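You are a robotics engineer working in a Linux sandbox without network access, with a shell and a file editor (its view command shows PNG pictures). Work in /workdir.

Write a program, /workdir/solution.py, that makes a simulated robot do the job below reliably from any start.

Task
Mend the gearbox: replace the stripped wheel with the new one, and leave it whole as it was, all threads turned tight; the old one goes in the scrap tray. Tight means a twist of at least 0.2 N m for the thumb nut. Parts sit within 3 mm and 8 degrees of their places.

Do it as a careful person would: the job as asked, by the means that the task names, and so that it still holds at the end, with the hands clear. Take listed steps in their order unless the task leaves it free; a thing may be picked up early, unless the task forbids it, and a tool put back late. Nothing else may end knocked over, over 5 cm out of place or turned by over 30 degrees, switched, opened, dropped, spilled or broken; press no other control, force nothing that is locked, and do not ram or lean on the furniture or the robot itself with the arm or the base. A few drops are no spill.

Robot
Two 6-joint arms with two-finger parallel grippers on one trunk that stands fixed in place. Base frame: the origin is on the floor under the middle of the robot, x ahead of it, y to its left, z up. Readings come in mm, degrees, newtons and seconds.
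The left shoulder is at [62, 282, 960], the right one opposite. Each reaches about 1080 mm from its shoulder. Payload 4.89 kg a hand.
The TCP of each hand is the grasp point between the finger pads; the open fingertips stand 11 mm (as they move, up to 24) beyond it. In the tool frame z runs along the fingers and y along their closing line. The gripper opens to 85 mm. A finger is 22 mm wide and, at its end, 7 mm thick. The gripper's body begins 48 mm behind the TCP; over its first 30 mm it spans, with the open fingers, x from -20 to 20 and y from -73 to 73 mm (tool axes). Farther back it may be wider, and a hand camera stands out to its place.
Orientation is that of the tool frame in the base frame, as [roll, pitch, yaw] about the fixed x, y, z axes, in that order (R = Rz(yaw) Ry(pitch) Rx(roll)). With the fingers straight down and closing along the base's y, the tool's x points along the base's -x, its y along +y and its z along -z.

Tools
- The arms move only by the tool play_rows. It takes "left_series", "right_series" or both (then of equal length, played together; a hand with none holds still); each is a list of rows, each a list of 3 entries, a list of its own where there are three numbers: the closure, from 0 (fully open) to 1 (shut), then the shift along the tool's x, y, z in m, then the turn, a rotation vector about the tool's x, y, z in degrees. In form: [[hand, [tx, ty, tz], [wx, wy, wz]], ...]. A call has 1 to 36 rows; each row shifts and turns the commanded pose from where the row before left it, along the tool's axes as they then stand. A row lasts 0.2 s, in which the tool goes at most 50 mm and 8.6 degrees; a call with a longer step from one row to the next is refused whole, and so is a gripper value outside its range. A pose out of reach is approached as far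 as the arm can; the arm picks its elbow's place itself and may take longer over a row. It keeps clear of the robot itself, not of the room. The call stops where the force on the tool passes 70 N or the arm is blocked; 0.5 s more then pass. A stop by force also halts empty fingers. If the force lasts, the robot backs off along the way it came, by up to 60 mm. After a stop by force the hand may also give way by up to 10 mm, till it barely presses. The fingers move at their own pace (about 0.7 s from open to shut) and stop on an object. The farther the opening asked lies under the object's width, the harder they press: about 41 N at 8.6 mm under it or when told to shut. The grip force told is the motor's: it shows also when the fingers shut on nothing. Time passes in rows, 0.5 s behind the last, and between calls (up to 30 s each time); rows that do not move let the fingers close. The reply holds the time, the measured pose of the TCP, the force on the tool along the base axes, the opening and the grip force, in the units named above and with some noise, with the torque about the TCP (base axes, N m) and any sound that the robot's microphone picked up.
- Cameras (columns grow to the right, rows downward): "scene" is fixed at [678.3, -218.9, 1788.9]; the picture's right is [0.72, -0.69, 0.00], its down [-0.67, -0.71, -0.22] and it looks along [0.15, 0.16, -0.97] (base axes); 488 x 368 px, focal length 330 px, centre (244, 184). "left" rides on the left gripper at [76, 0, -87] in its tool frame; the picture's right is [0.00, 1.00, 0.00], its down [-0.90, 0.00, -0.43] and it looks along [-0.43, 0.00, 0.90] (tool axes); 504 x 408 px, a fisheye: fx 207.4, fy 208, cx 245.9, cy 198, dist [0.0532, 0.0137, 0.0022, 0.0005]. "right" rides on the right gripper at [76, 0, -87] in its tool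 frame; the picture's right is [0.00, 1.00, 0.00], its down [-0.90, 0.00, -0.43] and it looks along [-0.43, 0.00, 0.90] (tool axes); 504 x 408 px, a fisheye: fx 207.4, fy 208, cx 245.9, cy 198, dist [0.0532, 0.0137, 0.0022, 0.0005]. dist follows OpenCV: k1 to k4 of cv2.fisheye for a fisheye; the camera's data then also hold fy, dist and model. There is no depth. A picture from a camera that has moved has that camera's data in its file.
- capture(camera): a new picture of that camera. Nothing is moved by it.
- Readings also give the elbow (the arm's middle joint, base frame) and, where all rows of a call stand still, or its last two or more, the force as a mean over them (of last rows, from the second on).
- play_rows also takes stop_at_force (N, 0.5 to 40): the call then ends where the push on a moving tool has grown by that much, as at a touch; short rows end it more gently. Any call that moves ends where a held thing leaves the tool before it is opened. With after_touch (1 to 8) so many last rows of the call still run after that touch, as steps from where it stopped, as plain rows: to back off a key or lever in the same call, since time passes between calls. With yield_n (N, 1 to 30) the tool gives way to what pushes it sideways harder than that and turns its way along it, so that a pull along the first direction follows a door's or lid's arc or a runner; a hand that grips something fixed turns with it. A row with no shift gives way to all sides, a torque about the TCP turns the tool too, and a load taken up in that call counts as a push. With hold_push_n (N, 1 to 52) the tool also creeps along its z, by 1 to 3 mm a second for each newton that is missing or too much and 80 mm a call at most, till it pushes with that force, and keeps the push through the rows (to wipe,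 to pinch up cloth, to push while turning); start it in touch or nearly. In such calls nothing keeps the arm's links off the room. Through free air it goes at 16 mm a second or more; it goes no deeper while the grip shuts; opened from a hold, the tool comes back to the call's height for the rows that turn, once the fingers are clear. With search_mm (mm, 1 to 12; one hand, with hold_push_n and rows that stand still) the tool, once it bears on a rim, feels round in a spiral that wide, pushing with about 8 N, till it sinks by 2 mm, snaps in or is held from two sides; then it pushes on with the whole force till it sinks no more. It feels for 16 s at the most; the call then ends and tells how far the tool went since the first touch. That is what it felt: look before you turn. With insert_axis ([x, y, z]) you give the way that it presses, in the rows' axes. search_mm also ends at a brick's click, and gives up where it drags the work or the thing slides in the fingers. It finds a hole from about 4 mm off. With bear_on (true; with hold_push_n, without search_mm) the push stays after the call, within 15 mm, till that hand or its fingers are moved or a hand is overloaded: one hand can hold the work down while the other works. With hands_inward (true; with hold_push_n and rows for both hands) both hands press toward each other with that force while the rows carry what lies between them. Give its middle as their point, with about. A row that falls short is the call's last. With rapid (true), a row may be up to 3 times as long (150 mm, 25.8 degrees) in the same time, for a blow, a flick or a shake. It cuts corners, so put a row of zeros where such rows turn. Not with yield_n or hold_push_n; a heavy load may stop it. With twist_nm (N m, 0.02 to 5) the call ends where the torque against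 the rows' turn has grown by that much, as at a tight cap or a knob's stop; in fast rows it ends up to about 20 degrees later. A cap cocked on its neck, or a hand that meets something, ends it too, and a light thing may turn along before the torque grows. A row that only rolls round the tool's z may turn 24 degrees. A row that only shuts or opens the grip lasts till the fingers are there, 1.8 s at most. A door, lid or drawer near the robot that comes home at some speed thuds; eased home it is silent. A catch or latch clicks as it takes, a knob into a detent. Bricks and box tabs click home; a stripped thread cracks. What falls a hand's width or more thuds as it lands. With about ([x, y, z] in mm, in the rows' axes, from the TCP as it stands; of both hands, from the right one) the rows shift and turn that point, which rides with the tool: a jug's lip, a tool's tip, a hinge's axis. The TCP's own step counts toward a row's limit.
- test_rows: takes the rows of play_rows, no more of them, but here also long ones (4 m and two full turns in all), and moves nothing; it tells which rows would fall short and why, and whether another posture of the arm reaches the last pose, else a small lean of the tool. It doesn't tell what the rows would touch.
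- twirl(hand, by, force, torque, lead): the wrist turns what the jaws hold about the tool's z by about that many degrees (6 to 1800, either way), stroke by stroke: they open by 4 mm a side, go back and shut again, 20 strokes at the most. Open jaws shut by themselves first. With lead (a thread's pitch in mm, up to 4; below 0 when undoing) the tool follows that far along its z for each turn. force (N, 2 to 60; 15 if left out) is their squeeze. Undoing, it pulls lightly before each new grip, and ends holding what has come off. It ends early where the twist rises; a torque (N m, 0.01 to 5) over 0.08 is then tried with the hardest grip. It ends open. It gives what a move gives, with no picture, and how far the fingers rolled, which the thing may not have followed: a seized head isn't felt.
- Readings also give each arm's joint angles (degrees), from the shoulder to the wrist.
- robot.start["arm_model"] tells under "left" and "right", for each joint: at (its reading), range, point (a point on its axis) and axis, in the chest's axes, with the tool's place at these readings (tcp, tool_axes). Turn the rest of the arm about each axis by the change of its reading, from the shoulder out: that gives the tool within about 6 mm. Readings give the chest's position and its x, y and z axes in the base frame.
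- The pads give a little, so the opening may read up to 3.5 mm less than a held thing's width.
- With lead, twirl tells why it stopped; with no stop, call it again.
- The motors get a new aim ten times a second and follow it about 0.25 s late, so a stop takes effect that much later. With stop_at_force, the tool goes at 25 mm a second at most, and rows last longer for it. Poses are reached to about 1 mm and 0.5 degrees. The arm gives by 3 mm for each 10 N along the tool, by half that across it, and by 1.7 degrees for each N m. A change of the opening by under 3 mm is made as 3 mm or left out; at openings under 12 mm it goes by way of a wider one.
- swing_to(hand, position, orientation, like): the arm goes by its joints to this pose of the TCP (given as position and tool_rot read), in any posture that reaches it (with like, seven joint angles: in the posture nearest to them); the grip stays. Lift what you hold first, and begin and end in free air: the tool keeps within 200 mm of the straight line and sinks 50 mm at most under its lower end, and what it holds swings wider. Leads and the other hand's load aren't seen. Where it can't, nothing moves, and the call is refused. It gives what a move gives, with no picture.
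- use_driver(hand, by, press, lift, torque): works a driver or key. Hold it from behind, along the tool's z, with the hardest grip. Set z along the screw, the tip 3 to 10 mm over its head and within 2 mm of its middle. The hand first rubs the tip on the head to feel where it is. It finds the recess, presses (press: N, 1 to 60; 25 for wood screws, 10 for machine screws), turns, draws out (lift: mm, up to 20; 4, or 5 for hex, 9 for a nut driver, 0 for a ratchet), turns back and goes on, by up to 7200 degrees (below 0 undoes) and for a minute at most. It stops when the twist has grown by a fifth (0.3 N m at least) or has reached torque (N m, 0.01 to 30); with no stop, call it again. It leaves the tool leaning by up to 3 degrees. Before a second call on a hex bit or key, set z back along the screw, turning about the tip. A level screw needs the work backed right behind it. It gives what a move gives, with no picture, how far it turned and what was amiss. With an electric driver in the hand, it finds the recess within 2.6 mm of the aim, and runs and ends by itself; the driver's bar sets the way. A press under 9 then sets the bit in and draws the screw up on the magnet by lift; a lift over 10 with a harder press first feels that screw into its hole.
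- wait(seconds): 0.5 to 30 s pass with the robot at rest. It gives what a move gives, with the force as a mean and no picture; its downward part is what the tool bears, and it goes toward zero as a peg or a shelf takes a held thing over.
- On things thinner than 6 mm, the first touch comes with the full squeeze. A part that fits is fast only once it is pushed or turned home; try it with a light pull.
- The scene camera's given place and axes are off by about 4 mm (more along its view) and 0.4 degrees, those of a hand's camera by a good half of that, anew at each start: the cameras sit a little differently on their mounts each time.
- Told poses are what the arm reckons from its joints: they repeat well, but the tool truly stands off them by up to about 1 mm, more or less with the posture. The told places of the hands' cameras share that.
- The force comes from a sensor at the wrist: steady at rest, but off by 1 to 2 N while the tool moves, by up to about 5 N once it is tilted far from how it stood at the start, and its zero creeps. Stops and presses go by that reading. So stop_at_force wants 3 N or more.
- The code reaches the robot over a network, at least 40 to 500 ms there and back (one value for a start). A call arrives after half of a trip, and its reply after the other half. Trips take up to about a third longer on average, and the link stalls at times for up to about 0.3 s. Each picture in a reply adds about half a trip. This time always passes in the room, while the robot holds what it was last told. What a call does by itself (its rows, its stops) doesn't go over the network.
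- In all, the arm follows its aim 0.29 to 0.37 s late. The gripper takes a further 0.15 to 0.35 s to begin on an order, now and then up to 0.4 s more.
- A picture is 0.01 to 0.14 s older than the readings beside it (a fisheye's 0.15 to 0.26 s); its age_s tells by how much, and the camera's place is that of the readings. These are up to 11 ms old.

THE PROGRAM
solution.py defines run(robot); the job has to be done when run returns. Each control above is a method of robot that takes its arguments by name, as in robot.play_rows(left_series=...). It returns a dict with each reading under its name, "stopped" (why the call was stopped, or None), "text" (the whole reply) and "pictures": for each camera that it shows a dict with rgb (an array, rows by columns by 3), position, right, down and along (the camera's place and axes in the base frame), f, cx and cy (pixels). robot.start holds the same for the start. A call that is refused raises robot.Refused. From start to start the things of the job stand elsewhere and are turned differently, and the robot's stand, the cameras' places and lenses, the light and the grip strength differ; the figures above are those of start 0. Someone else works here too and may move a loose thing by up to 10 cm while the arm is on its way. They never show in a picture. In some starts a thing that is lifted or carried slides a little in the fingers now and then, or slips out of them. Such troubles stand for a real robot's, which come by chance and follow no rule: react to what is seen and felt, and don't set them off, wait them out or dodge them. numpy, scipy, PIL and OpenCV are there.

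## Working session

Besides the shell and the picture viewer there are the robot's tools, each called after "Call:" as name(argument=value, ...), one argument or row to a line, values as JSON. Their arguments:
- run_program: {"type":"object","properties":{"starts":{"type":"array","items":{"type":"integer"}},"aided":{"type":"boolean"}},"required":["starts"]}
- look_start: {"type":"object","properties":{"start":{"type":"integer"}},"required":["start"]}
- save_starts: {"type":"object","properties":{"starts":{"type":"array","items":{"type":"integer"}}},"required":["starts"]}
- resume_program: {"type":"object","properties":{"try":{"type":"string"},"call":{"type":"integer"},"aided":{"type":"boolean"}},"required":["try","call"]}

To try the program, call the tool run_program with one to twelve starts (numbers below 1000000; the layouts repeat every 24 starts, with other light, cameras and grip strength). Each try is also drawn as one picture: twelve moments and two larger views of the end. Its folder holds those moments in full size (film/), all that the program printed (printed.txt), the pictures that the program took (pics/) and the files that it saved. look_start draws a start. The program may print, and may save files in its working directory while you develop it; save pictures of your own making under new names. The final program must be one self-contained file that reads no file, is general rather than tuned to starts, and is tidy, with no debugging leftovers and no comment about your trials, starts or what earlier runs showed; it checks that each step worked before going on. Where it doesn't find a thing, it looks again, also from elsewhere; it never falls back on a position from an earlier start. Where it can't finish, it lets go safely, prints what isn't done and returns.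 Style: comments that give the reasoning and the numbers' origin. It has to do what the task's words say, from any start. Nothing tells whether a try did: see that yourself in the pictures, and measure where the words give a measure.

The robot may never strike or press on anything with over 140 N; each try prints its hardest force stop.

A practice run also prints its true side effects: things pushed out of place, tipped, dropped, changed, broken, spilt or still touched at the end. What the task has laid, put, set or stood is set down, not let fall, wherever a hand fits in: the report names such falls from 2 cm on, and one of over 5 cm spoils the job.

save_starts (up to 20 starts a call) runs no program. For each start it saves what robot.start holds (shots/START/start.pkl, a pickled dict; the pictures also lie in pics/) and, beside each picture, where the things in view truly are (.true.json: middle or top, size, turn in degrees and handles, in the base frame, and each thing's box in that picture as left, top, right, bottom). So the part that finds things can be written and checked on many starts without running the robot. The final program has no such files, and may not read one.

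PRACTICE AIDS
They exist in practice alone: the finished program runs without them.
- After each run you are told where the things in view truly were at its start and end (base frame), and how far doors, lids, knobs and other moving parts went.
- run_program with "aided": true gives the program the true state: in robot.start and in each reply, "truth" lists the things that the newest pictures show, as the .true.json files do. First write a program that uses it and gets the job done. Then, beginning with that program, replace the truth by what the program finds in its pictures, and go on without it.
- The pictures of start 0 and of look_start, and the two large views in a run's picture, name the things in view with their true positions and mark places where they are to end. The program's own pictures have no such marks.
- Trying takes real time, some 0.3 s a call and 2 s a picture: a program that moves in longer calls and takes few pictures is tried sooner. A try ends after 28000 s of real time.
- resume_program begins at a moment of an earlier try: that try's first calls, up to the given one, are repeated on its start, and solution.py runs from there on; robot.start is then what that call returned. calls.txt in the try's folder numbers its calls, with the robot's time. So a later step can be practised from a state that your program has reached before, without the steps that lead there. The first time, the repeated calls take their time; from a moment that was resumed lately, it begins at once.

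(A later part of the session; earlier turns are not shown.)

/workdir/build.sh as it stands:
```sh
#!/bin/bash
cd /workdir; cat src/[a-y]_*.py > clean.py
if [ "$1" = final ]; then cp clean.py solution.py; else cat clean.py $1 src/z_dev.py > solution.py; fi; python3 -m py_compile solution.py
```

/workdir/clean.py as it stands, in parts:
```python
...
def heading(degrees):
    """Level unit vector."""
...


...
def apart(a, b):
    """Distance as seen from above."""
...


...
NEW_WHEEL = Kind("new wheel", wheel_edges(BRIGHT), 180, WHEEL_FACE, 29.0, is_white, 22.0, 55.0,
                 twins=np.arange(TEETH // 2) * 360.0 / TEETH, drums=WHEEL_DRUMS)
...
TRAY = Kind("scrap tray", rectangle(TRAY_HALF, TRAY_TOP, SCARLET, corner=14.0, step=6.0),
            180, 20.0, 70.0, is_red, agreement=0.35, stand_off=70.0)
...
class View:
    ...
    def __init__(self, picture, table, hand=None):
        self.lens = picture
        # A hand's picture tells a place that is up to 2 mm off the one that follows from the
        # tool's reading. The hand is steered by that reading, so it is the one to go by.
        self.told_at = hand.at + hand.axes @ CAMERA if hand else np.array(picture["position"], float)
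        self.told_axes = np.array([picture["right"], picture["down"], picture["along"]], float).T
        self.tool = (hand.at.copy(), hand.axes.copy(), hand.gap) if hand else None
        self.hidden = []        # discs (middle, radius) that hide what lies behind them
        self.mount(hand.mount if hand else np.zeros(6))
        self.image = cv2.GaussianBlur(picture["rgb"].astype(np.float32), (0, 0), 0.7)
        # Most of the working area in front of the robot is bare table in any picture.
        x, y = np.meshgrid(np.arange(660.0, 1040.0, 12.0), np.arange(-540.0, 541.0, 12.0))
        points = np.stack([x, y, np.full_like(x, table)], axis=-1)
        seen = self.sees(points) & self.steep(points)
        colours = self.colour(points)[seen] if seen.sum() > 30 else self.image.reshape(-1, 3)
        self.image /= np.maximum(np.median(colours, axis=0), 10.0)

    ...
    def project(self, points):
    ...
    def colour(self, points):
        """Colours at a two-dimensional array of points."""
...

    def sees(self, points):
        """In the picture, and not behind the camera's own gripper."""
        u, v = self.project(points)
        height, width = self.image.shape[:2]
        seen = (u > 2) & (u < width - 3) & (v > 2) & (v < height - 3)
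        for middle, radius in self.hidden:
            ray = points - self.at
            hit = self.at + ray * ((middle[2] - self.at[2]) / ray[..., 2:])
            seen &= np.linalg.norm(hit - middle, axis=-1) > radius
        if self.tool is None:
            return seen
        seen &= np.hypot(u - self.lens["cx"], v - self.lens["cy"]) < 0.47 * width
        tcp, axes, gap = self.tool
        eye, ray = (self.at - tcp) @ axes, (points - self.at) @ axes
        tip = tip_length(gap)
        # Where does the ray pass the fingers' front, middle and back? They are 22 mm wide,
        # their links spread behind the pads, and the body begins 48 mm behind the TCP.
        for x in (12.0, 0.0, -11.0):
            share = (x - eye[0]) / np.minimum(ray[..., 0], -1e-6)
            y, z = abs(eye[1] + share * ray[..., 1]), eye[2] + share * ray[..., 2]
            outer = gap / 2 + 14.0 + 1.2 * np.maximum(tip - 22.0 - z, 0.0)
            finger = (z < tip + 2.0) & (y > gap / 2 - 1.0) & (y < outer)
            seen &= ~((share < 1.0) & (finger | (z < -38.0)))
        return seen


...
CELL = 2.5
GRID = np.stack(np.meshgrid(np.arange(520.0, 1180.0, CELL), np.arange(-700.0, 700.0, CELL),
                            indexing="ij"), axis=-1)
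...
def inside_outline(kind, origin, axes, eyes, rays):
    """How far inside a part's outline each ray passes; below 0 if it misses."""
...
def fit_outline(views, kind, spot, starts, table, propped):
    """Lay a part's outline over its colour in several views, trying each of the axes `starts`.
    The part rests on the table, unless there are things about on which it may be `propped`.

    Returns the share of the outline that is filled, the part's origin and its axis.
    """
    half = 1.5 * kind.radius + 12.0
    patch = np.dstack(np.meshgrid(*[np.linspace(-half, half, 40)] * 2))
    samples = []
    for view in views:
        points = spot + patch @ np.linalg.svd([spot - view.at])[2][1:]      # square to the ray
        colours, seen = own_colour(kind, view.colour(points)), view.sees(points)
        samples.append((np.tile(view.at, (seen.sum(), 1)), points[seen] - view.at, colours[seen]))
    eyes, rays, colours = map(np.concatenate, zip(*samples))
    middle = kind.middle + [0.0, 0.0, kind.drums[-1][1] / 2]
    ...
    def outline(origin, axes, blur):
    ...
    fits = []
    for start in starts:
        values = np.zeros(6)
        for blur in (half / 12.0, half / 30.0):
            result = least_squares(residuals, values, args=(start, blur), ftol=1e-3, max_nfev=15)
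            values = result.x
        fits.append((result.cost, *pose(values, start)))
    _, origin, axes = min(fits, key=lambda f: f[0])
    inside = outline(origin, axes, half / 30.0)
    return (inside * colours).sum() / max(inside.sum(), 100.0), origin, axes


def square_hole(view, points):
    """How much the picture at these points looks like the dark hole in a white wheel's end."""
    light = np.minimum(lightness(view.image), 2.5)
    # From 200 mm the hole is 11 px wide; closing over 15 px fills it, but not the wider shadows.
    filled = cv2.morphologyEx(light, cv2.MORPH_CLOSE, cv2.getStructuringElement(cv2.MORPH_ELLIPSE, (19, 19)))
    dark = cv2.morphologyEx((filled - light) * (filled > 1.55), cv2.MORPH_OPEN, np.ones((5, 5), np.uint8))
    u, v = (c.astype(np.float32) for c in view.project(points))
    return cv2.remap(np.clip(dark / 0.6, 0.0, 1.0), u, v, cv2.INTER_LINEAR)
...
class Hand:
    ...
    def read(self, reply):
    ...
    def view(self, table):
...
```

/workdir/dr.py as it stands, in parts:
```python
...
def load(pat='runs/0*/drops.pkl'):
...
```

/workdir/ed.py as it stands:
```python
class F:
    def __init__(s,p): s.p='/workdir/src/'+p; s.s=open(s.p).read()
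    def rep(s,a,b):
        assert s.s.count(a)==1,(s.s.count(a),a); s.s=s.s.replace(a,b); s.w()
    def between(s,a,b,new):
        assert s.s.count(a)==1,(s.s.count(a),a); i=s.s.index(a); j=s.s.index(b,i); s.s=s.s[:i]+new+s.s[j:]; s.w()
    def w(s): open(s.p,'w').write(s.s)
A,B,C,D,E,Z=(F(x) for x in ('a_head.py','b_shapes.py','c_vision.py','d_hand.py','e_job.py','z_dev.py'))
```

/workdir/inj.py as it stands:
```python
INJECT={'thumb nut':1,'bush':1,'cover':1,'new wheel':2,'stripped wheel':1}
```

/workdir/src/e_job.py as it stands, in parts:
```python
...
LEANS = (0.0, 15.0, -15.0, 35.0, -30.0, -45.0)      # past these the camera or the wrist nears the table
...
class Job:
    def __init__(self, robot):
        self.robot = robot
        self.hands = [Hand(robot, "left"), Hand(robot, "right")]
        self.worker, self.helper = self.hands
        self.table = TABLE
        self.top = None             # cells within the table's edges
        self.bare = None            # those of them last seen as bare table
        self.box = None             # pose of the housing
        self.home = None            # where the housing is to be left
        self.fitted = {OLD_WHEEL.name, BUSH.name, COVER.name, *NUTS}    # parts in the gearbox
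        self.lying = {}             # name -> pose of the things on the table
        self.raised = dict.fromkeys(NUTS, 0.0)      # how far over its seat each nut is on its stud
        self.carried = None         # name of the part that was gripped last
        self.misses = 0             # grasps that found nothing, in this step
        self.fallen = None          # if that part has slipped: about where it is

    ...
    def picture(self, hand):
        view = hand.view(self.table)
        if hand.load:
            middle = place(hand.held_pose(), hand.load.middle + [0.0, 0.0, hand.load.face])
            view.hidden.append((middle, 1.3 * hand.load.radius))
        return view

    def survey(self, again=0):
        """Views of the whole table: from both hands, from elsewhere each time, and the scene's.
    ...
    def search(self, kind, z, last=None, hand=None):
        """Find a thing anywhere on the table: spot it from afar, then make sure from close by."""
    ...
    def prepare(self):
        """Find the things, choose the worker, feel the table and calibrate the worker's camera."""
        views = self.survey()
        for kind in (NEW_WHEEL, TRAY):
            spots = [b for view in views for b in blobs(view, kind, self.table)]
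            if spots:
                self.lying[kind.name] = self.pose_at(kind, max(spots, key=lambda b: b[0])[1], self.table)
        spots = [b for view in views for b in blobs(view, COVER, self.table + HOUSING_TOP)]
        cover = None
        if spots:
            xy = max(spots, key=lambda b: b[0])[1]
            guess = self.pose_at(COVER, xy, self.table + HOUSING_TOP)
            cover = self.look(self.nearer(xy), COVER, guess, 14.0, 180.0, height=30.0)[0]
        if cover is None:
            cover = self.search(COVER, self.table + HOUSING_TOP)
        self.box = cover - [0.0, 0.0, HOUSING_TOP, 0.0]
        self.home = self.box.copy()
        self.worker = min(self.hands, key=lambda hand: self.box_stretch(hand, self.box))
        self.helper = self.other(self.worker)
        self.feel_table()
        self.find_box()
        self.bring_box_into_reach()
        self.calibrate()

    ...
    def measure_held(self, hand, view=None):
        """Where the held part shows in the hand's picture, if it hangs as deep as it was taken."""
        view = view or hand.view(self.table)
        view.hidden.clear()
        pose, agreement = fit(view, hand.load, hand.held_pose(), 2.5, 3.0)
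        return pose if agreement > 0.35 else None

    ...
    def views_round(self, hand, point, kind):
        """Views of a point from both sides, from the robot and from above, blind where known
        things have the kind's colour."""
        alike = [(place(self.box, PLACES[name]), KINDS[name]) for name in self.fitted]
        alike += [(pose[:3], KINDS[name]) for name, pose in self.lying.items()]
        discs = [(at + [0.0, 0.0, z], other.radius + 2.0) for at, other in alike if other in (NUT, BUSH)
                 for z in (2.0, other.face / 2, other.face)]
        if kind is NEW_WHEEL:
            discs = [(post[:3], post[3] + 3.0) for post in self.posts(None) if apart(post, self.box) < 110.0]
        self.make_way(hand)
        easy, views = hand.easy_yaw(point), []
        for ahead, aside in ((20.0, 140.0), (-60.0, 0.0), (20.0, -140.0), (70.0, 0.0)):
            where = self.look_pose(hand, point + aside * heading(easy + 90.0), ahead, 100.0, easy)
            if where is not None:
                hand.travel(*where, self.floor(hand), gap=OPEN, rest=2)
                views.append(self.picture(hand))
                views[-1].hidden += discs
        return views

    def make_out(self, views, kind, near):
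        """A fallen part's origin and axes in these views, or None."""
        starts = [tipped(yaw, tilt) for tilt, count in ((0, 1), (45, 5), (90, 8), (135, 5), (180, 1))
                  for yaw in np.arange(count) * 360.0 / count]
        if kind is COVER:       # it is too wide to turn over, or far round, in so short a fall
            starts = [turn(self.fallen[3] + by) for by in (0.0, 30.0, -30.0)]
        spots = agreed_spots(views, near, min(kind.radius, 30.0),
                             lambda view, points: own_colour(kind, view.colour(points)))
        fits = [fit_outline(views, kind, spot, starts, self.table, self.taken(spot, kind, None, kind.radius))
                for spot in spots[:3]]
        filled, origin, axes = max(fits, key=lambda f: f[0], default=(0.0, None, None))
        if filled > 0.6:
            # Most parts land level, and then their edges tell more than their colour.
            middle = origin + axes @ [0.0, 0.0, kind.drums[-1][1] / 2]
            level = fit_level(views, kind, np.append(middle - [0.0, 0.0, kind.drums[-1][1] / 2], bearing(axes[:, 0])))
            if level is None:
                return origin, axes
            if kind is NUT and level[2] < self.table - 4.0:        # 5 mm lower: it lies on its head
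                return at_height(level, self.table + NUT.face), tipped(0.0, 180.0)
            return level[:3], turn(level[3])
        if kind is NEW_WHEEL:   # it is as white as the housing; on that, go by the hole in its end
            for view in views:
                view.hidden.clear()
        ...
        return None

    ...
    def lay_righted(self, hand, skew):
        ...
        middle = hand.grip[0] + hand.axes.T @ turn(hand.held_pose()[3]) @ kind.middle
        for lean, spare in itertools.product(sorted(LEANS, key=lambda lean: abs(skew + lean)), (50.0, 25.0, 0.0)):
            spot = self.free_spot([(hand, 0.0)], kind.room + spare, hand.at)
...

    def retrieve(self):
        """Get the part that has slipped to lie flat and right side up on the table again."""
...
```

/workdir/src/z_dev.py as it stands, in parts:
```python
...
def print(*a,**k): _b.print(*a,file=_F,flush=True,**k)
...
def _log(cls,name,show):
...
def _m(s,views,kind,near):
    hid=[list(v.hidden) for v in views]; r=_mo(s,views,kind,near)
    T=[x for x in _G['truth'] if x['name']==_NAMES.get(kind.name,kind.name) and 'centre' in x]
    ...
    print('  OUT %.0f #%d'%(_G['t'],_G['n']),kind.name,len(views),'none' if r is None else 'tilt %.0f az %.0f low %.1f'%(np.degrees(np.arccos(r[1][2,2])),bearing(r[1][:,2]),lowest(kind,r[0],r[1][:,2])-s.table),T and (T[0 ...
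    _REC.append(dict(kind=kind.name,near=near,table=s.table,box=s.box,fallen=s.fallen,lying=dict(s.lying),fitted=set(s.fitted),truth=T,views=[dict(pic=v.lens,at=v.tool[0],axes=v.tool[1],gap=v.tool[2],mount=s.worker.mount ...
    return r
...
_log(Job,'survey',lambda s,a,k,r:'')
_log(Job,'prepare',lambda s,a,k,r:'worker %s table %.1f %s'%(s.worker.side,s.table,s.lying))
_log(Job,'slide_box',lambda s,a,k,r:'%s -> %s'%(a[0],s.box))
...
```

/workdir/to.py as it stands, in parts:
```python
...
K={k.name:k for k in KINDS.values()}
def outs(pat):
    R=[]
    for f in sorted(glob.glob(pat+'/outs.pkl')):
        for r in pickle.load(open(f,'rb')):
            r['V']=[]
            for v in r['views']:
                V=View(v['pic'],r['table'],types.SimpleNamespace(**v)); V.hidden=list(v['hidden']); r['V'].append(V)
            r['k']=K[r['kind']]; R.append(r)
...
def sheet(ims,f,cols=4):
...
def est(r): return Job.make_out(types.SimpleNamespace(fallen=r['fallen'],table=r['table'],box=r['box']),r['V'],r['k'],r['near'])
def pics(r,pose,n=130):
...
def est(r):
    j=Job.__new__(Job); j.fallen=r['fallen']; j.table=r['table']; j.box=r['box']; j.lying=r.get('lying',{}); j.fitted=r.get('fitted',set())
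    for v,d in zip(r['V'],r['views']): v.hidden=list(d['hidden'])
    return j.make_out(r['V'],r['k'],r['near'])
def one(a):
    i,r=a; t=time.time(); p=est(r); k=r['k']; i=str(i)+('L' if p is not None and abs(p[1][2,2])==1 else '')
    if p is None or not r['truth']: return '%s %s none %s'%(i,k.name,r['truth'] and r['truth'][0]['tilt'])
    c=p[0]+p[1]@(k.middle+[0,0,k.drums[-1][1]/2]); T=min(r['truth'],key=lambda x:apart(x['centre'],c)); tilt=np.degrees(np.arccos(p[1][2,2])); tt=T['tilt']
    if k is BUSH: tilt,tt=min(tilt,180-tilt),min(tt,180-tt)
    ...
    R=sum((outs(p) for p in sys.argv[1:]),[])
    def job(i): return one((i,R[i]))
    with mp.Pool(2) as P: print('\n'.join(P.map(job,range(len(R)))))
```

Call:
run_program(
  starts=[13,16,17,2,4,6,10,12],
  aided=true,
)

```text
start 13: the program ran to its end; ended at 1181 s after 538 calls; force stops 0; side effects: none; picture: runs/027_start13/film.png
truly, at the start (base frame, mm): gear housing middle [763.0, -2.0, 765.0], turned -117.0 degrees; worm shaft middle [773.0, -40.0, 758.0], turned -117.0 degrees; new wheel middle [831.0, 246.0, 763.0], turned -160.0 degrees; bronze bush middle [751.0, 4.0, 777.0], turned -117.0 degrees; gear cover middle [763.0, -2.0, 781.0], turned -117.0 degrees; thumb nut middle [739.0, 60.0, 784.0], turned -117.0 degrees; thumb nut middle [699.0, -19.0, 784.0], turned -117.0 degrees; thumb nut middle [807.0, -25.0, 784.0], turned -117.0 degrees; stripped wheel middle [751.0, 4.0, 766.0], turned -117.0 degrees; scrap tray top [897.0, -246.0, 744.0], turned -112.0 degrees; scrap tray middle [897.0, -246.0, 755.0], turned -112.0 degrees
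truly, at the end (base frame, mm): gear housing middle [762.0, -2.0, 765.0], turned -117.0 degrees; worm shaft middle [772.0, -40.0, 758.0], turned -117.0 degrees; new wheel middle [831.0, 246.0, 763.0], turned -160.0 degrees; bronze bush middle [670.0, -91.0, 750.0], turned -117.0 degrees; gear cover middle [786.0, -401.0, 750.0], turned -117.0 degrees; thumb nut middle [716.0, -314.0, 747.0], turned -2.0 degrees; thumb nut middle [850.0, -91.0, 747.0], turned 26.0 degrees; thumb nut middle [696.0, 104.0, 747.0], turned 46.0 degrees; stripped wheel middle [963.0, -572.0, 763.0], turned 145.0 degrees; scrap tray top [897.0, -246.0, 744.0], turned -112.0 degrees

start 16: the program ran to its end; ended at 1966 s after 882 calls; force stops 0; side effects: none; picture: runs/027_start16/film.png
truly, at the start (base frame, mm): gear housing middle [836.0, 29.0, 765.0], turned -115.0 degrees; worm shaft middle [847.0, -9.0, 758.0], turned -115.0 degrees; new wheel middle [898.0, 213.0, 763.0], turned 159.0 degrees; bronze bush middle [824.0, 35.0, 777.0], turned -115.0 degrees; gear cover middle [836.0, 29.0, 781.0], turned -115.0 degrees; thumb nut middle [810.0, 90.0, 784.0], turned -115.0 degrees; thumb nut middle [772.0, 11.0, 784.0], turned -115.0 degrees; thumb nut middle [881.0, 8.0, 784.0], turned -115.0 degrees; stripped wheel middle [824.0, 35.0, 766.0], turned -115.0 degrees; scrap tray top [805.0, -234.0, 744.0], turned -90.0 degrees; scrap tray middle [805.0, -234.0, 755.0], turned -90.0 degrees
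truly, at the end (base frame, mm): gear housing middle [831.0, 31.0, 765.0], turned -116.0 degrees; worm shaft middle [842.0, -7.0, 758.0], turned -116.0 degrees; new wheel middle [819.0, 36.0, 766.0], turned -116.0 degrees; bronze bush middle [819.0, 36.0, 777.0], turned -63.0 degrees; gear cover middle [831.0, 31.0, 781.0], turned -116.0 degrees; thumb nut middle [806.0, 92.0, 784.0], turned -35.0 degrees; thumb nut middle [767.0, 13.0, 784.0], turned 26.0 degrees; thumb nut middle [876.0, 9.0, 784.0], turned -136.0 degrees; stripped wheel middle [804.0, -233.0, 767.0], turned 76.0 degrees; scrap tray top [805.0, -234.0, 744.0], turned -90.0 degrees

start 17: the program ran to its end; ended at 1155 s after 587 calls; force stops 0; side effects: none; picture: runs/027_start17/film.png
truly, at the start (base frame, mm): gear housing middle [875.0, 84.0, 765.0], turned -54.0 degrees; worm shaft middle [913.0, 76.0, 758.0], turned -54.0 degrees; new wheel middle [890.0, 285.0, 763.0], turned -63.0 degrees; bronze bush middle [864.0, 76.0, 777.0], turned -54.0 degrees; gear cover middle [875.0, 84.0, 781.0], turned -54.0 degrees; thumb nut middle [809.0, 91.0, 784.0], turned -54.0 degrees; thumb nut middle [860.0, 20.0, 784.0], turned -54.0 degrees; thumb nut middle [915.0, 113.0, 784.0], turned -54.0 degrees; stripped wheel middle [864.0, 76.0, 766.0], turned -54.0 degrees; scrap tray top [726.0, -138.0, 744.0], turned -83.0 degrees; scrap tray middle [726.0, -138.0, 755.0], turned -83.0 degrees
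truly, at the end (base frame, mm): gear housing middle [865.0, 90.0, 765.0], turned -55.0 degrees; worm shaft middle [903.0, 81.0, 758.0], turned -55.0 degrees; new wheel middle [854.0, 83.0, 766.0], turned -55.0 degrees; bronze bush middle [1133.0, 124.0, 755.0], turned -16.0 degrees; gear cover middle [751.0, 157.0, 750.0], turned -35.0 degrees; thumb nut middle [765.0, 15.0, 747.0], turned -62.0 degrees; thumb nut middle [846.0, 215.0, 747.0], turned 108.0 degrees; thumb nut middle [725.0, 60.0, 747.0], turned 89.0 degrees; stripped wheel middle [726.0, -137.0, 767.0], turned -56.0 degrees; scrap tray top [726.0, -138.0, 744.0], turned -83.0 degrees

start 2: the program ran to its end; ended at 922 s after 422 calls; force stops 0; side effects: none; picture: runs/027_start2/film.png
truly, at the start (base frame, mm): gear housing middle [771.0, 29.0, 765.0], turned -133.0 degrees; worm shaft middle [770.0, -11.0, 758.0], turned -133.0 degrees; new wheel middle [826.0, 238.0, 763.0], turned -167.0 degrees; bronze bush middle [761.0, 38.0, 777.0], turned -133.0 degrees; gear cover middle [771.0, 29.0, 781.0], turned -133.0 degrees; thumb nut middle [765.0, 95.0, 784.0], turned -133.0 degrees; thumb nut middle [704.0, 31.0, 784.0], turned -133.0 degrees; thumb nut middle [806.0, -5.0, 784.0], turned -133.0 degrees; stripped wheel middle [761.0, 38.0, 766.0], turned -133.0 degrees; scrap tray top [870.0, -195.0, 744.0], turned -96.0 degrees; scrap tray middle [870.0, -195.0, 755.0], turned -96.0 degrees
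truly, at the end (base frame, mm): gear housing middle [768.0, 47.0, 765.0], turned -135.0 degrees; worm shaft middle [766.0, 7.0, 758.0], turned -135.0 degrees; new wheel middle [826.0, 238.0, 763.0], turned -167.0 degrees; bronze bush middle [920.0, 345.0, 750.0], turned -39.0 degrees; gear cover middle [717.0, 310.0, 750.0], turned -133.0 degrees; thumb nut middle [835.0, 135.0, 747.0], turned 21.0 degrees; thumb nut middle [725.0, 145.0, 747.0], turned -129.0 degrees; thumb nut middle [670.0, 110.0, 747.0], turned 24.0 degrees; stripped wheel middle [758.0, 57.0, 766.0], turned -133.0 degrees; scrap tray top [870.0, -195.0, 744.0], turned -96.0 degrees

start 4: the program ran to its end; ended at 1663 s after 711 calls; force stops 0; side effects: none; picture: runs/027_start4/film.png
truly, at the start (base frame, mm): gear housing middle [746.0, 26.0, 765.0], turned -138.0 degrees; worm shaft middle [742.0, -14.0, 758.0], turned -138.0 degrees; new wheel middle [932.0, 128.0, 763.0], turned 50.0 degrees; bronze bush middle [737.0, 36.0, 777.0], turned -138.0 degrees; gear cover middle [746.0, 26.0, 781.0], turned -138.0 degrees; thumb nut middle [746.0, 92.0, 784.0], turned -138.0 degrees; thumb nut middle [680.0, 33.0, 784.0], turned -138.0 degrees; thumb nut middle [779.0, -11.0, 784.0], turned -138.0 degrees; stripped wheel middle [737.0, 36.0, 766.0], turned -138.0 degrees; scrap tray top [952.0, -248.0, 744.0], turned -124.0 degrees
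truly, at the end (base frame, mm): gear housing middle [747.0, 26.0, 765.0], turned -139.0 degrees; worm shaft middle [742.0, -13.0, 758.0], turned -139.0 degrees; new wheel middle [738.0, 36.0, 766.0], turned 43.0 degrees; bronze bush middle [738.0, 36.0, 777.0], turned -24.0 degrees; gear cover middle [748.0, 26.0, 781.0], turned -139.0 degrees; thumb nut middle [883.0, 144.0, 747.0], turned -40.0 degrees; thumb nut middle [860.0, 79.0, 747.0], turned 19.0 degrees; thumb nut middle [690.0, 140.0, 747.0], turned 22.0 degrees; stripped wheel middle [951.0, -249.0, 767.0], turned -139.0 degrees; scrap tray top [952.0, -248.0, 744.0], turned -124.0 degrees

start 6: the program ran to its end; ended at 1298 s after 556 calls; force stops 0; side effects: none; picture: runs/027_start6/film.png
truly, at the start (base frame, mm): gear housing middle [846.0, -46.0, 765.0], turned -24.0 degrees; worm shaft middle [884.0, -34.0, 758.0], turned -24.0 degrees; new wheel middle [924.0, 155.0, 763.0], turned 99.0 degrees; bronze bush middle [841.0, -58.0, 777.0], turned -24.0 degrees; gear cover middle [846.0, -46.0, 781.0], turned -24.0 degrees; thumb nut middle [786.0, -73.0, 784.0], turned -24.0 degrees; thumb nut middle [866.0, -109.0, 784.0], turned -24.0 degrees; thumb nut middle [866.0, -1.0, 784.0], turned -24.0 degrees; stripped wheel middle [841.0, -58.0, 766.0], turned -24.0 degrees; scrap tray top [719.0, -342.0, 744.0], turned -71.0 degrees; scrap tray middle [719.0, -342.0, 755.0], turned -71.0 degrees
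truly, at the end (base frame, mm): gear housing middle [835.0, -51.0, 765.0], turned -24.0 degrees; worm shaft middle [873.0, -39.0, 758.0], turned -24.0 degrees; new wheel middle [757.0, 107.0, 763.0], turned 96.0 degrees; bronze bush middle [715.0, -86.0, 750.0], turned -24.0 degrees; gear cover middle [865.0, -220.0, 750.0], turned -24.0 degrees; thumb nut middle [750.0, 39.0, 747.0], turned 135.0 degrees; thumb nut middle [759.0, -151.0, 747.0], turned 125.0 degrees; thumb nut middle [715.0, -16.0, 747.0], turned 130.0 degrees; stripped wheel middle [719.0, -343.0, 767.0], turned -26.0 degrees; scrap tray top [719.0, -342.0, 744.0], turned -71.0 degrees; scrap tray middle [719.0, -342.0, 755.0], turned -71.0 degrees

start 10: the program ran to its end; ended at 808 s after 365 calls; force stops 0; side effects: none; picture: runs/027_start10/film.png
truly, at the start (base frame, mm): gear housing middle [764.0, 140.0, 765.0], turned -102.0 degrees; worm shaft middle [783.0, 106.0, 758.0], turned -102.0 degrees; new wheel middle [915.0, 73.0, 763.0], turned -150.0 degrees; bronze bush middle [751.0, 143.0, 777.0], turned -102.0 degrees; gear cover middle [764.0, 140.0, 781.0], turned -102.0 degrees; thumb nut middle [725.0, 194.0, 784.0], turned -102.0 degrees; thumb nut middle [706.0, 108.0, 784.0], turned -102.0 degrees; thumb nut middle [812.0, 130.0, 784.0], turned -102.0 degrees; stripped wheel middle [751.0, 143.0, 766.0], turned -102.0 degrees; scrap tray top [815.0, -159.0, 744.0], turned -96.0 degrees; scrap tray middle [815.0, -159.0, 755.0], turned -96.0 degrees
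truly, at the end (base frame, mm): gear housing middle [764.0, 141.0, 765.0], turned -103.0 degrees; worm shaft middle [783.0, 106.0, 758.0], turned -103.0 degrees; new wheel middle [915.0, 73.0, 763.0], turned -149.0 degrees; bronze bush middle [720.0, 510.0, 750.0], turned -14.0 degrees; gear cover middle [806.0, 360.0, 750.0], turned -12.0 degrees; thumb nut middle [696.0, 245.0, 747.0], turned -106.0 degrees; thumb nut middle [675.0, 50.0, 747.0], turned 45.0 degrees; thumb nut middle [895.0, 170.0, 747.0], turned 52.0 degrees; stripped wheel middle [815.0, -159.0, 767.0], turned -124.0 degrees; scrap tray top [815.0, -159.0, 744.0], turned -96.0 degrees

start 12: the program ran to its end; ended at 774 s after 383 calls; force stops 0; side effects: none; picture: runs/027_start12/film.png
truly, at the start (base frame, mm): gear housing middle [783.0, 190.0, 765.0], turned -31.0 degrees; worm shaft middle [822.0, 198.0, 758.0], turned -31.0 degrees; new wheel middle [960.0, 43.0, 763.0], turned -15.0 degrees; bronze bush middle [776.0, 178.0, 777.0], turned -31.0 degrees; gear cover middle [783.0, 190.0, 781.0], turned -31.0 degrees; thumb nut middle [720.0, 170.0, 784.0], turned -31.0 degrees; thumb nut middle [795.0, 125.0, 784.0], turned -31.0 degrees; thumb nut middle [808.0, 232.0, 784.0], turned -31.0 degrees; stripped wheel middle [776.0, 178.0, 766.0], turned -31.0 degrees; scrap tray top [894.0, -185.0, 744.0], turned -62.0 degrees
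truly, at the end (base frame, mm): gear housing middle [782.0, 189.0, 765.0], turned -31.0 degrees; worm shaft middle [821.0, 197.0, 758.0], turned -31.0 degrees; new wheel middle [960.0, 44.0, 763.0], turned -14.0 degrees; bronze bush middle [801.0, 15.0, 750.0], turned -1.0 degrees; gear cover middle [876.0, 335.0, 750.0], turned -31.0 degrees; thumb nut middle [680.0, 260.0, 747.0], turned 127.0 degrees; thumb nut middle [715.0, 85.0, 747.0], turned 116.0 degrees; thumb nut middle [736.0, 304.0, 747.0], turned -32.0 degrees; stripped wheel middle [899.0, -184.0, 767.0], turned -55.0 degrees; scrap tray top [894.0, -185.0, 744.0], turned -62.0 degrees
```

```bash
cd /workdir; cat > ex.sh <<'E'
#!/bin/bash
for r in $(ls -dv runs/$1*); do echo "== $r"; grep -h 'DROP\|GOT\|FAIL\|OUT\|pinch_up\|lay_righted\|raised\|^CRASH\|Error\|^   !\|Stopped' $r/log.txt | grep -v 'every row\|retrieve.* raised\|None raised' | sed 's/array//; s/ F\[.*gap/ gap/; s/ tcp \[[^]]*\]//; s/\.0,/,/g; s/ [lr] \[.*gap/ gap/; s/  */ /g; s/thumb //; s/stripped/old/;s/ #[0-9]*//' | cut -c1-${2:-120} | tail -${3:-100}; done
E
./ex.sh 027_start13 110 9; ./ex.sh 027_start17 110 8; ./ex.sh 027_start2 110 14;./ex.sh 027_start4 110 14; ./ex.sh 027_start6 110 12; ./ex.sh 027_start10 110 8; ./ex.sh 027_start12 110 8
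```

```text
== runs/027_start13
 OUT 998 old wheel 4 tilt 96 az -128 low 1.4 ([963, -572, 763.0], 180, ([ 198.46, 1192.38, 7.08]))
 OUT 1022 old wheel 4 tilt 73 az -113 low 1.5 ([963, -572, 763.0], 180, ([ 274.79, 1179.31, 10.3 ]))
 OUT 1063 old wheel 4 tilt 142 az -38 low 0.8 ([963, -572, 763.0], 180, ([ 113.7 , -142.65, 1.91]))
 !1075 play_rows right hand out of reach, approached as far as the arm can: row 5 (row 5: joint 3 at its end (
 OUT 1090 old wheel 4 tilt 112 az -91 low -0.3 ([963, -572, 763.0], 180, ([ 176.79, -287.72, 3.36]))
 OUT 1121 old wheel 4 tilt 97 az -174 low 1.1 ([963, -572, 763.0], 180, ([358.36, 919.67, 6.74]))
 OUT 1140 old wheel 4 tilt 70 az -177 low 1.1 ([963, -572, 763.0], 180, ([358.07, 854.7 , 10.06]))
 OUT 1173 old wheel 4 none ([963, -572, 763.0], 180, None)
Stopped, as the fallen old wheel is nowhere to be seen. Not done: put the stripped wheel in the tray; put in t
== runs/027_start17
 OUT 952 bush 4 none ([1133, 124, 755.0], 90, None)
 OUT 984 bush 4 tilt 66 az -124 low 0.5 ([1133, 124, 755.0], 90, ([-87.01, 221.53, 2.46]))
 OUT 1000 bush 4 tilt 54 az -82 low 0.9 ([1133, 124, 755.0], 90, ([108.85, 498.9 , 3.17]))
 OUT 1020 bush 4 tilt 70 az -100 low 0.3 ([1133, 124, 755.0], 90, ([-80.76, 196.28, 1.88]))
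 OUT 1036 bush 4 tilt 23 az -10 low 0.0 ([1133, 124, 755.0], 90, ([-78.46, 241.34, -0.21]))
 !1071 play_rows left hand out of reach, approached as far as the arm can: row 4 (row 4: joint 3 at its end (1
 !1105 play_rows left hand out of reach, approached as far as the arm can: row 4 (row 4: joint 3 at its end (1
Stopped, as the bush is nowhere to be seen. Not done: put on the bush; put on the cover; run down nut 1; run d
== runs/027_start2
 pinch_up 723 False yaw 2 lean 35 w 29 gap42.8
 OUT 735 bush 4 tilt 43 az 16 low 14.8 ([920, 345, 750.0], 0, ([-157.76, -298.55, 22.14]))
 pinch_up 755 False yaw -164 lean -30 w 29 gap42.8
 OUT 770 bush 4 tilt 41 az 19 low 16.6 ([920, 345, 750.0], 0, ([-160.07, -297.77, 23.78]))
 pinch_up 790 False yaw -161 lean -45 w 29 gap43.7
 OUT 805 bush 4 tilt 140 az -176 low 17.8 ([920, 345, 750.0], 0, ([-161.31, -295.32, 24.94]))
 pinch_up 822 False yaw 4 lean -15 w 29 gap42.8
 OUT 834 bush 4 tilt 138 az -174 low 16.9 ([920, 345, 750.0], 0, ([-159.93, -292.1 , 24.19]))
 pinch_up 851 False yaw 6 lean 15 w 29 gap42.8
 OUT 863 bush 4 tilt 42 az 20 low 15.9 ([920, 345, 750.0], 0, ([-159.81, -290.17, 23.2 ]))
 pinch_up 880 False yaw 20 lean 15 w 29 gap43.7
 OUT 892 bush 4 tilt 141 az -177 low 17.7 ([920, 345, 750.0], 0, ([-161.16, -287.64, 24.82]))
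 pinch_up 910 False yaw -177 lean 0 w 29 gap42.8
Stopped, as the fallen bush cannot be picked up. Not done: take off the bush; put the old wheel in the tray; p
== runs/027_start4
 OUT 1352 nut 4 tilt 26 az -95 low 0.3 ([690, 140, 747.0], 0, ([-236.64, 313.66, 2.86]))
 OUT 1372 nut 4 tilt 109 az 77 low 0.0 ([690, 140, 747.0], 0, ([-190.13, 420.64, 6.38]))
 OUT 1393 nut 4 tilt 129 az 27 low 2.5 ([883, 144, 747.0], 0, ([291.81, 578.92, 9.06]))
 OUT 1419 nut 4 tilt 67 az -131 low 1.5 ([690, 140, 747.0], 0, ([ 21.45, 520.05, 6.13]))
 OUT 1438 nut 4 tilt 58 az -124 low 0.3 ([883, 144, 747.0], 0, ([-97.1 , 641.29, 4.33]))
 OUT 1459 nut 4 tilt 144 az 39 low 0.2 ([690, 140, 747.0], 0, ([ 20.24, 612.82, 5.72]))
 OUT 1499 nut 4 tilt 113 az 18 low 0.8 ([883, 144, 747.0], 0, ([168.23, 142.34, 7.32]))
 OUT 1518 nut 4 tilt 115 az 79 low 1.1 ([883, 144, 747.0], 0, ([395.43, 434.91, 7.72]))
 OUT 1546 nut 4 tilt 135 az 69 low 20.5 ([860, 79, 747.0], 0, ([ 124.12, -312.5 , 26.73]))
 OUT 1568 nut 4 tilt 140 az 100 low 20.6 ([860, 79, 747.0], 0, ([ 80.7 , -293.29, 26.54]))
 OUT 1593 nut 4 tilt 153 az 10 low 1.3 ([860, 79, 747.0], 0, ([ 120.01, -351.33, 5.81]))
 OUT 1622 nut 4 tilt 92 az 25 low 2.5 ([883, 144, 747.0], 0, ([296.98, 578.29, 7.4 ]))
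 OUT 1646 nut 4 tilt 109 az -163 low 3.4 ([883, 144, 747.0], 0, ([466.86, 129.92, 9.71]))
Stopped, as the fallen nut is nowhere to be seen. Not done: run down thumb nut 1; run down thumb nut 2; run do
== runs/027_start6
 pinch_up 1091 False yaw 8 lean 35 w 22 gap36.0
 OUT 1104 new wheel 4 tilt 145 az 7 low 3.4 ([757, 107, 763.0], 0, ([ 274.24, -261.7 , 6.22]))
 pinch_up 1130 False yaw 7 lean 35 w 22 gap36.0
 OUT 1142 new wheel 4 tilt 145 az 7 low 3.7 ([757, 107, 763.0], 0, ([ 274.63, -262.88, 6.58]))
 pinch_up 1169 False yaw 7 lean 35 w 22 gap36.0
 OUT 1181 new wheel 4 tilt 145 az 8 low 3.5 ([757, 107, 763.0], 0, ([ 274.29, -262.4 , 6.38]))
 pinch_up 1208 False yaw 8 lean 35 w 22 gap36.0
 OUT 1220 new wheel 4 tilt 146 az 8 low 3.3 ([757, 107, 763.0], 0, ([ 275.01, -262.5 , 6.22]))
 pinch_up 1248 False yaw 8 lean 35 w 22 gap36.0
 OUT 1260 new wheel 4 tilt 145 az 8 low 3.7 ([757, 107, 763.0], 0, ([ 274.76, -262.97, 6.51]))
 pinch_up 1288 False yaw 8 lean 35 w 22 gap36.0
Stopped, as the fallen new wheel cannot be picked up. Not done: put in the new wheel; put on the bush; put on 
== runs/027_start10
 lay_righted 624 skew 0 [720. 510. 739.66 90.3 ] gap43.1
 OUT 637 bush 4 tilt 0 az 0 low -0.5 ([720, 510, 750.0], 0, ([-0.29, -0.16, -0.3 ]))
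DROP new wheel at [148.62 -68.15 115. ]
 park720 raised Slipped('new wheel')
 OUT 740 new wheel 4 tilt 97 az 2 low -0.5 ([915, 73, 763.0], 0, ([137.39, 26.83, 5.97]))
 OUT 766 new wheel 4 tilt 74 az 161 low 3.3 ([915, 73, 763.0], 0, ([134.58, -32.81, 12.75]))
 OUT 788 new wheel 3 tilt 72 az 166 low 1.8 ([915, 73, 763.0], 0, ([140.22, -49.75, 11.47]))
Stopped, as the fallen new wheel cannot be picked up. Not done: put in the new wheel; put on the bush; put on 
== runs/027_start12
 OUT 611 new wheel 4 tilt 72 az -166 low 1.8 ([960, 44, 763.0], 0, ([115.01, 139.62, 10.89]))
 OUT 632 new wheel 4 tilt 80 az -8 low 2.1 ([960, 44, 763.0], 0, ([390.31, 60.69, 10.23]))
 OUT 654 new wheel 4 tilt 155 az -120 low 0.6 ([960, 44, 763.0], 0, ([-371.03, 69.62, 2.64]))
 OUT 674 new wheel 4 tilt 164 az 171 low 0.1 ([960, 44, 763.0], 0, ([-499.07, 87.47, 1.9 ]))
 OUT 694 new wheel 4 tilt 165 az 167 low 0.9 ([960, 44, 763.0], 0, ([-612.79, 102.5 , 2.56]))
 OUT 729 new wheel 4 tilt 109 az 14 low 2.1 ([960, 44, 763.0], 0, ([127.4 , 143.56, 6.5 ]))
 OUT 752 new wheel 4 tilt 73 az 175 low 3.2 ([960, 44, 763.0], 0, ([114.49, 141.27, 12.28]))
Stopped, as the fallen new wheel cannot be picked up. Not done: put in the new wheel; put on the bush; put on 
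```

```bash
cd /workdir && for r in $(ls -dv runs/027*); do echo "== $r"; grep -h -A2 '  SLIP\|OUT\|pinch_up\|^STEP\|retrieve' $r/log.txt | python3 -c "
import sys,re
L=[l.strip() for l in sys.stdin]; o=''; n=0
for l in L:
    if l.startswith('SLIP'): o+='\n'+' '.join(l.split()[1:2]+l.split()[3:5])[:16]+': '; n=0
    elif l.startswith('OUT'):
        n+=1
        if n>4: continue
        m=re.search(r'(none|tilt \d+).*?\(\[([^]]*)\], (\d+), (?:array\(\[([^]]*)\]|None)',l)
        if not m: o+='[?] '; continue
        e='' if not m[4] else 'e%.0f'%sum(float(x)**2 for x in m[4].split(','))**.5
        o+='[%s/%s %s%s] '%(m[1].replace('tilt ',''),m[3],e,' @'+m[2].replace('.0','').replace(' ','') if n==1 else '')
    elif l.startswith('pinch_up') and n<=4: o+='+' if 'True' in l else '-'
    elif l.startswith('retrieve'): o+='FAIL' if 'raised' in l else 'ok'
print(o[1:])"; done
```

```text
== runs/027_start2
295 thumb nut: [0/0 e1 @704,28,790] ok
537 bush l: [0/0 e1 @761,36,777] +[85/0 e135] [56/0 e406] [42/0 e345] -FAIL
== runs/027_start4
326 thumb nut: [0/0 e2 @860,79,747] ok
547 bush l: [0/0 e2 @690,-125,750] ok
734 bush l: [159/0 e14 @737,36,777] +[0/0 e1] ok
922 thumb nut: [0/0 e1 @883,144,747] [111/0 e222] [102/0 e584] [13/0 e2] FAIL
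== runs/027_start6
567 stripped whe: [79/92 e5 @831,-56,777] [91/92 e2] +[3/0 e1] ok
772 new wheel: [159/0 e172 @757,107,763] [151/0 e311] [140/0 e439] [73/0 e376] FAIL
== runs/027_start10
162 thumb nut: [0/0 e1 @725,194,790] ok
494 cover l: [0/0 e0 @764,141,781] +[0/0 e1] ok
576 bush l: [0/0 e1 @751,144,777] +[0/0 e0] ok
720 new wheel: [97/0 e140 @915,73,763] [74/0 e139] [72/0 e149] FAIL
== runs/027_start12
367 thumb nut: [0/0 e1 @808,232,790] ok
473 bush l: [0/0 e1 @776,178,777] +[0/0 e1] ok
600 new wheel: [72/0 e181 @960,44,763] [80/0 e395] [155/0 e378] [164/0 e507] FAIL
== runs/027_start13
159 thumb nut: [76/66 e2 @745,51,789] [79/66 e3] +[0/0 e2] ok
554 stripped whe: [0/0 e2 @750,4,766] +
588 stripped whe: FAIL[109/180 e111 @963,-572,763] [128/180 e106] -[142/180 e156] [158/180 e3] FAIL
== runs/027_start16
201 thumb nut: [0/0 e2 @774,65,784] [0/0 e2] +[0/0 e2] ok
552 thumb nut: [0/0 e1 @863,17,790] ok
656 cover l: [0/0 e2 @846,330,750] ok
745 stripped whe: [50/40 e1 @808,42,778] [54/40 e3] +[0/0 e1] ok
1010 bush l: [2/0 e1 @832,5,782] [0/0 e2] +[0/0 e1] ok
1216 thumb nut: [0/0 e1 @792,100,790] ok
== runs/027_start17
168 thumb nut: [0/0 e1 @799,97,790] ok
497 cover l: [35/18 e7 @768,153,766] [17/18 e4] +
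538 cover l: FAIL[0/0 e1 @751,157,750] ok
676 bush l: [none/90  @1133,124,755] [none/90 ] [124/90 e239] [53/90 e510] ok
```

```bash
cd /workdir && python3 - <<'X'
from ed import *
C.rep('''        self.hidden = []        # discs (middle, radius) that hide what lies behind them
''','''        self.usable = np.ones(picture["rgb"].shape[:2], np.uint8)
''')
C.between('''        for middle, radius in self.hidden:''','''        if self.tool is None:''','''        seen &= self.usable[np.clip(v, 0, height - 1).astype(int), np.clip(u, 0, width - 1).astype(int)] > 0
''')
C.rep('''    def sees(self, points):
        """In the picture, and not behind the camera's own gripper."""''','''    def ignore_disc(self, middle, radius):
        rim = middle + radius * np.array([heading(angle) for angle in range(0, 360, 15)])
        cv2.fillPoly(self.usable, [np.column_stack(self.project(rim)).round().astype(np.int32)], 0)

    def keep_to(self, cells, z):
        """Ignore all that is not seen against these cells of the table."""
        points = np.column_stack([GRID[cells], np.full(cells.sum(), z)])
        u, v = self.project(points)
        shown = np.histogram2d(v, u, [np.arange(size + 1) for size in self.usable.shape])[0] > 0
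        self.usable &= ndimage.binary_dilation(shown, iterations=3)     # cells lie up to 4 px apart

    def sees(self, points):
        """In the usable part of the picture, and not behind the camera's own gripper."""''')
C.between('''    Returns the share of the outline that is filled''','''    half = 1.5''','''    Returns how much more of the colour lies inside the outline than round it, and the part's
    origin and axes.
    """
''')
C.between('''    inside = outline(origin, axes, half / 30.0)''','''def square_hole''','''    depth = inside_outline(kind, origin, axes, eyes, rays)
    inside, round_it = colours[depth > 0.5], colours[(depth < -2.0) & (depth > -9.0)]
    return inside.sum() / max(len(inside), 150) - round_it.sum() / max(len(round_it), 1), origin, axes


''')
E.rep("view.hidden.append((middle, 1.3 * hand.load.radius))","view.ignore_disc(middle, 1.3 * hand.load.radius)")
E.rep('''        view = view or hand.view(self.table)
        view.hidden.clear()''','''        view = view or hand.view(self.table)
        view.usable[:] = 1''')
E.rep("                view.hidden.clear()","                view.usable[:] = 1")
E.rep('''                views[-1].hidden += discs
''','''                views[-1].keep_to(self.ground, self.table)
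                for disc in discs:
                    views[-1].ignore_disc(*disc)
''')
E.rep('''from the robot and from above, blind where known
        things have the kind's colour."""''','''from the robot and from above, without the floor, the
        leaflet and the known things that have the kind's colour."""''')
E.rep('''        self.box = None  ''','''        self.ground = None          # the bare table at the start, with the things on it filled in
        self.box = None  ''')
E.rep('''        views = self.survey()
        for kind in (NEW_WHEEL, TRAY):''','''        views = self.survey()
        # Closing by 130 mm fills in the gearbox and the tray, but not the leaflet, which is 420 wide.
        near_bare = ndimage.distance_transform_edt(~self.bare) * CELL < 130.0
        self.ground = self.top & (ndimage.distance_transform_edt(near_bare) * CELL > 127.0)
        for kind in (NEW_WHEEL, TRAY):''')
E.rep('''        filled, origin, axes = max(fits, key=lambda f: f[0], default=(0.0, None, None))
        if filled > 0.6:''','''        contrast, origin, axes = max(fits, key=lambda f: f[0], default=(0.0, None, None))
        if contrast > 0.25:''')
E.rep("itertools.product(sorted(LEANS, key=lambda lean: abs(skew + lean)), (50.0, 25.0, 0.0)):","itertools.product(sorted(LEANS, key=lambda lean: abs(skew + lean)), spares):")
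E.rep('''        for lean, spare in ''','''        # A part that takes a second turn needs more room, for the hand that leans to grip it.
        spares = (35.0, 60.0, 0.0) if abs(skew) > 70.0 else (0.0, 25.0, 50.0)
        for lean, spare in ''')
Z.rep("hid=[list(v.hidden) for v in views]","hid=[v.usable.copy() for v in views]")
Z.rep("hidden=h)","usable=h)")
Z.rep("_log(Job,'prepare',","_pr=Job.prepare\ndef prepare(s): _pr(s); cv2.imwrite('ground.png',(s.ground*120+s.bare*120).astype(np.uint8)[::-1,::-1])\nJob.prepare=prepare\n_log(Job,'prepare',")
s=open('to.py').read()
s=s.replace("V.hidden=list(v['hidden']); ","").replace("    for v,d in zip(r['V'],r['views']): v.hidden=list(d['hidden'])\n","""    for v,d in zip(r['V'],r['views']):
        v.usable[:]=1
        if 'usable' in d: v.usable[:]=d['usable']; continue
        v.keep_to((GRID[...,0]>640)&(GRID[...,0]<1020)&(abs(GRID[...,1])<620),r['table'])
        for h in d['hidden']: v.ignore_disc(*h)
""").replace("def one(a):","""_fo=fit_outline; CON=[]
def fit_outline(*a):
    r=_fo(*a); CON.append(round(r[0],2)); return r
def one(a):
    CON.clear(); s=one_(a); return s+' '+str([float(c) for c in CON])
def one_(a):""").replace("def outs(pat):","def outs(pat,first=99):").replace("for r in pickle.load(open(f,'rb')):","for r in pickle.load(open(f,'rb'))[:first]:").replace("    def job(i):","""    near=lambda r:any(apart(x['centre'],r['near'])<130 and x['centre'][0]<1030 for x in r['truth'])
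    R=[r for i,r in enumerate(R) if near(r) or i%5==0]
    def job(i):""").replace("return one((i,R[i]))","return ('' if near(R[i]) else 'ABSENT ')+one((i,R[i]))")
open('to.py','w').write(s)
X
./build.sh inj.py; python3 lint.py | tail -3; OMP_NUM_THREADS=1 timeout 570 python3 to.py 'runs/027*' > o.txt; grep -c . o.txt; grep -v ABSENT o.txt | grep -v 'L .*tilt 0/0 err.*s  \[' | sed 's/thumb //;s/stripped/old/' | cut -c1-100; echo; grep ABSENT o.txt | grep -v 'none.*\[\]' | cut -c1-110; grep 'L .*tilt 0/0' o.txt | grep -o '\[[0-9., -]*\]$' | tr '\n' ' '
```

```text
no attr set()
never used set()
long []
78
13 nut z49 tilt 76/66 err [-0.6  2.1 -1.1] 5s  [0.7099999785423279, 0.09000000357627869]
14 nut z49 tilt 81/66 err [-0.6  2.9 -1.2] 3s  [0.7300000190734863]
17 old wheel z23 tilt 170/180 err [-0.4 -0.5  2.3] 3s  [0.88]
18L old wheel z23 tilt 0/180 err [ 1.1  0.7 -1.1] 2s <<< [0.49]
19 old wheel z23 tilt 153/180 err [ 1.4 -1.1  3.7] 3s <<< [0.78]
21 old wheel z23 tilt 167/180 err [-0.7 -0.8  1.5] 3s  [0.93]
22 old wheel z23 tilt 165/180 err [ 0.3 -1.   2.5] 3s <<< [0.9]
23 old wheel z23 tilt 168/180 err [ 0.3 -0.9  2.1] 3s  [0.88]
24 old wheel z23 tilt 165/180 err [ 0.3 -1.1  2.5] 3s  [0.9]
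26 old wheel z23 tilt 167/180 err [-0.  -0.7  2.1] 4s  [0.89]
27 old wheel z23 tilt 167/180 err [ 0.  -0.6  2.3] 4s  [0.9]
33 old wheel z38 tilt 50/40 err [-0.3  1.3 -0.6] 4s  [0.77]
34 old wheel z38 tilt 54/40 err [ 0.5  0.9 -3. ] 5s  [0.82]
36 bush z42 tilt 2/0 err [ 0.3  0.7 -0.6] 2s  [0.8399999737739563]
41 cover z26 tilt 35/18 err [-3.1  0.6 -5.7] 1s <<< [0.6]
42 cover z26 tilt 17/18 err [-1.4  1.   3.2] 2s  [0.61, 0.88]
50 bush z10 tilt 3/0 err [ 1.  -0.2  1.4] 1s  [0.949999988079071]
55 bush z37 tilt 21/0 err [  0.8   1.1 -14.4] 3s <<< [0.27000001072883606]
64 nut none 0 []
66 nut none 0 []
71 old wheel z37 tilt 79/92 err [0.4 4.  3.2] 5s <<< [0.69]
72 old wheel z37 tilt 91/92 err [-0.1  1.1  1.6] 5s  [0.8]
73 old wheel z23 tilt 3/0 err [0.7 0.  0.3] 4s  [0.87]

ABSENT 20 stripped wheel z23 tilt 163/180 err [ 0.7 -0.6  1.7] 2s <<< [0.93]
ABSENT 25 stripped wheel z23 tilt 165/180 err [1.5 0.5 1.7] 2s <<< [0.91]
ABSENT 44 bush none 90 [0.1599999964237213, 0.15000000596046448, 0.11999999731779099]
ABSENT 45 bush none 90 [0.1599999964237213, 0.18000000715255737, 0.10000000149011612]
ABSENT 51 bush none 0 [0.20999999344348907]
ABSENT 52 bush none 0 [0.23000000417232513]
ABSENT 63 thumb nut z7 tilt 136/0 err [  82.5 -292.6   26. ] 6s <<< [0.3499999940395355, 0.3199999928474426, 0
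ABSENT 67 thumb nut z7 tilt 53/0 err [119.3 447.    2.9] 4s <<< [0.2800000011920929, 0.09000000357627869]
ABSENT 75 new wheel z23 tilt 13/0 err [3.4 0.3 3.8] 4s <<< [0.86]
ABSENT 76 new wheel z23 tilt 74/0 err [ 257.1 -209.9    9.7] 7s <<< [0.49, 0.39]
ABSENT 77 new wheel z23 tilt 79/0 err [ 259.1 -206.     9.1] 3s <<< [0.55]
[0.9100000262260437] [0.9, 0.9] [0.84, 0.83, 0.84] [0.5299999713897705] [0.9399999976158142] [0.86] [0.83] [0.8500000238418579, 0.30000001192092896] [0.550000011920929, 0.25999999046325684] [0.9399999976158142, 0.2199999988079071] [0.85] [0.85] [0.8799999952316284] [0.76] [0.7099999785423279, 0.10000000149011612] [0.8500000238418579] [0.9399999976158142, 0.3199999928474426, 0.11999999731779099] [0.7599999904632568] [0.88, 0.8, 0.88] [0.88] [0.7300000190734863, 0.009999999776482582, 0.25] [0.9100000262260437, 0.3400000035762787, 0.3799999952316284] [0.8299999833106995] [0.8700000047683716, 0.05999999865889549] [0.82, 0.87, 0.88] [0.9300000071525574] [0.49000000953674316] [0.9300000071525574, 0.23000000417232513, 0.05999999865889549] [0.8399999737739563, 0.20000000298023224, 0.17000000178813934] [0.9300000071525574, 0.20999999344348907, 0.27000001072883606] [0.9399999976158142] [0.9399999976158142] [0.8500000238418579] [0.9399999976158142] [0.8299999833106995] [0.8299999833106995] [0.8399999737739563] [0.8500000238418579] [0.89] 
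```

```bash
cd /workdir && sed -i 's/CON.append(round(r\[0\],2))/CON.append(round(float(r[0]),2))/' to.py && python3 -c "
from to import *
R=outs('runs/027*'); near=lambda r:any(apart(x['centre'],r['near'])<130 and x['centre'][0]<1030 for x in r['truth']); R=[r for i,r in enumerate(R) if near(r) or i%5==0]; ims=[]
for i in (55,64,41,71): r=R[i]; print(i,r['near'],[x['centre'] for x in r['truth']],list(r['lying']),r['fitted']); ims+=(pics(r,est(r),110)+[np.zeros((110,110,3),np.uint8)]*8)[:8]
sheet(ims,'v.png',16)"
```

```text
55 [737.8  36.4 739.1] [[737.0, 36.0, 777.0]] ['scrap tray', 'thumb nut 1', 'thumb nut 2', 'thumb nut 3', 'cover'] {'new wheel'}
64 [610.   62.5 739.1] [[690.0, 140.0, 747.0], [883.0, 144.0, 747.0], [860.0, 79.0, 747.0]] ['scrap tray', 'thumb nut 2', 'thumb nut 3'] {'new wheel', 'cover', 'bush'}
41 [711.1 176.1 739.4] [[768.0, 153.0, 766.0]] ['new wheel', 'scrap tray', 'thumb nut 1', 'thumb nut 2', 'thumb nut 3'] {'bush', 'stripped wheel'}
71 [ 822.7 -134.7  740.3] [[831.0, -56.0, 777.0]] ['new wheel', 'scrap tray', 'thumb nut 1', 'thumb nut 2', 'thumb nut 3', 'cover', 'bush'] set()
```

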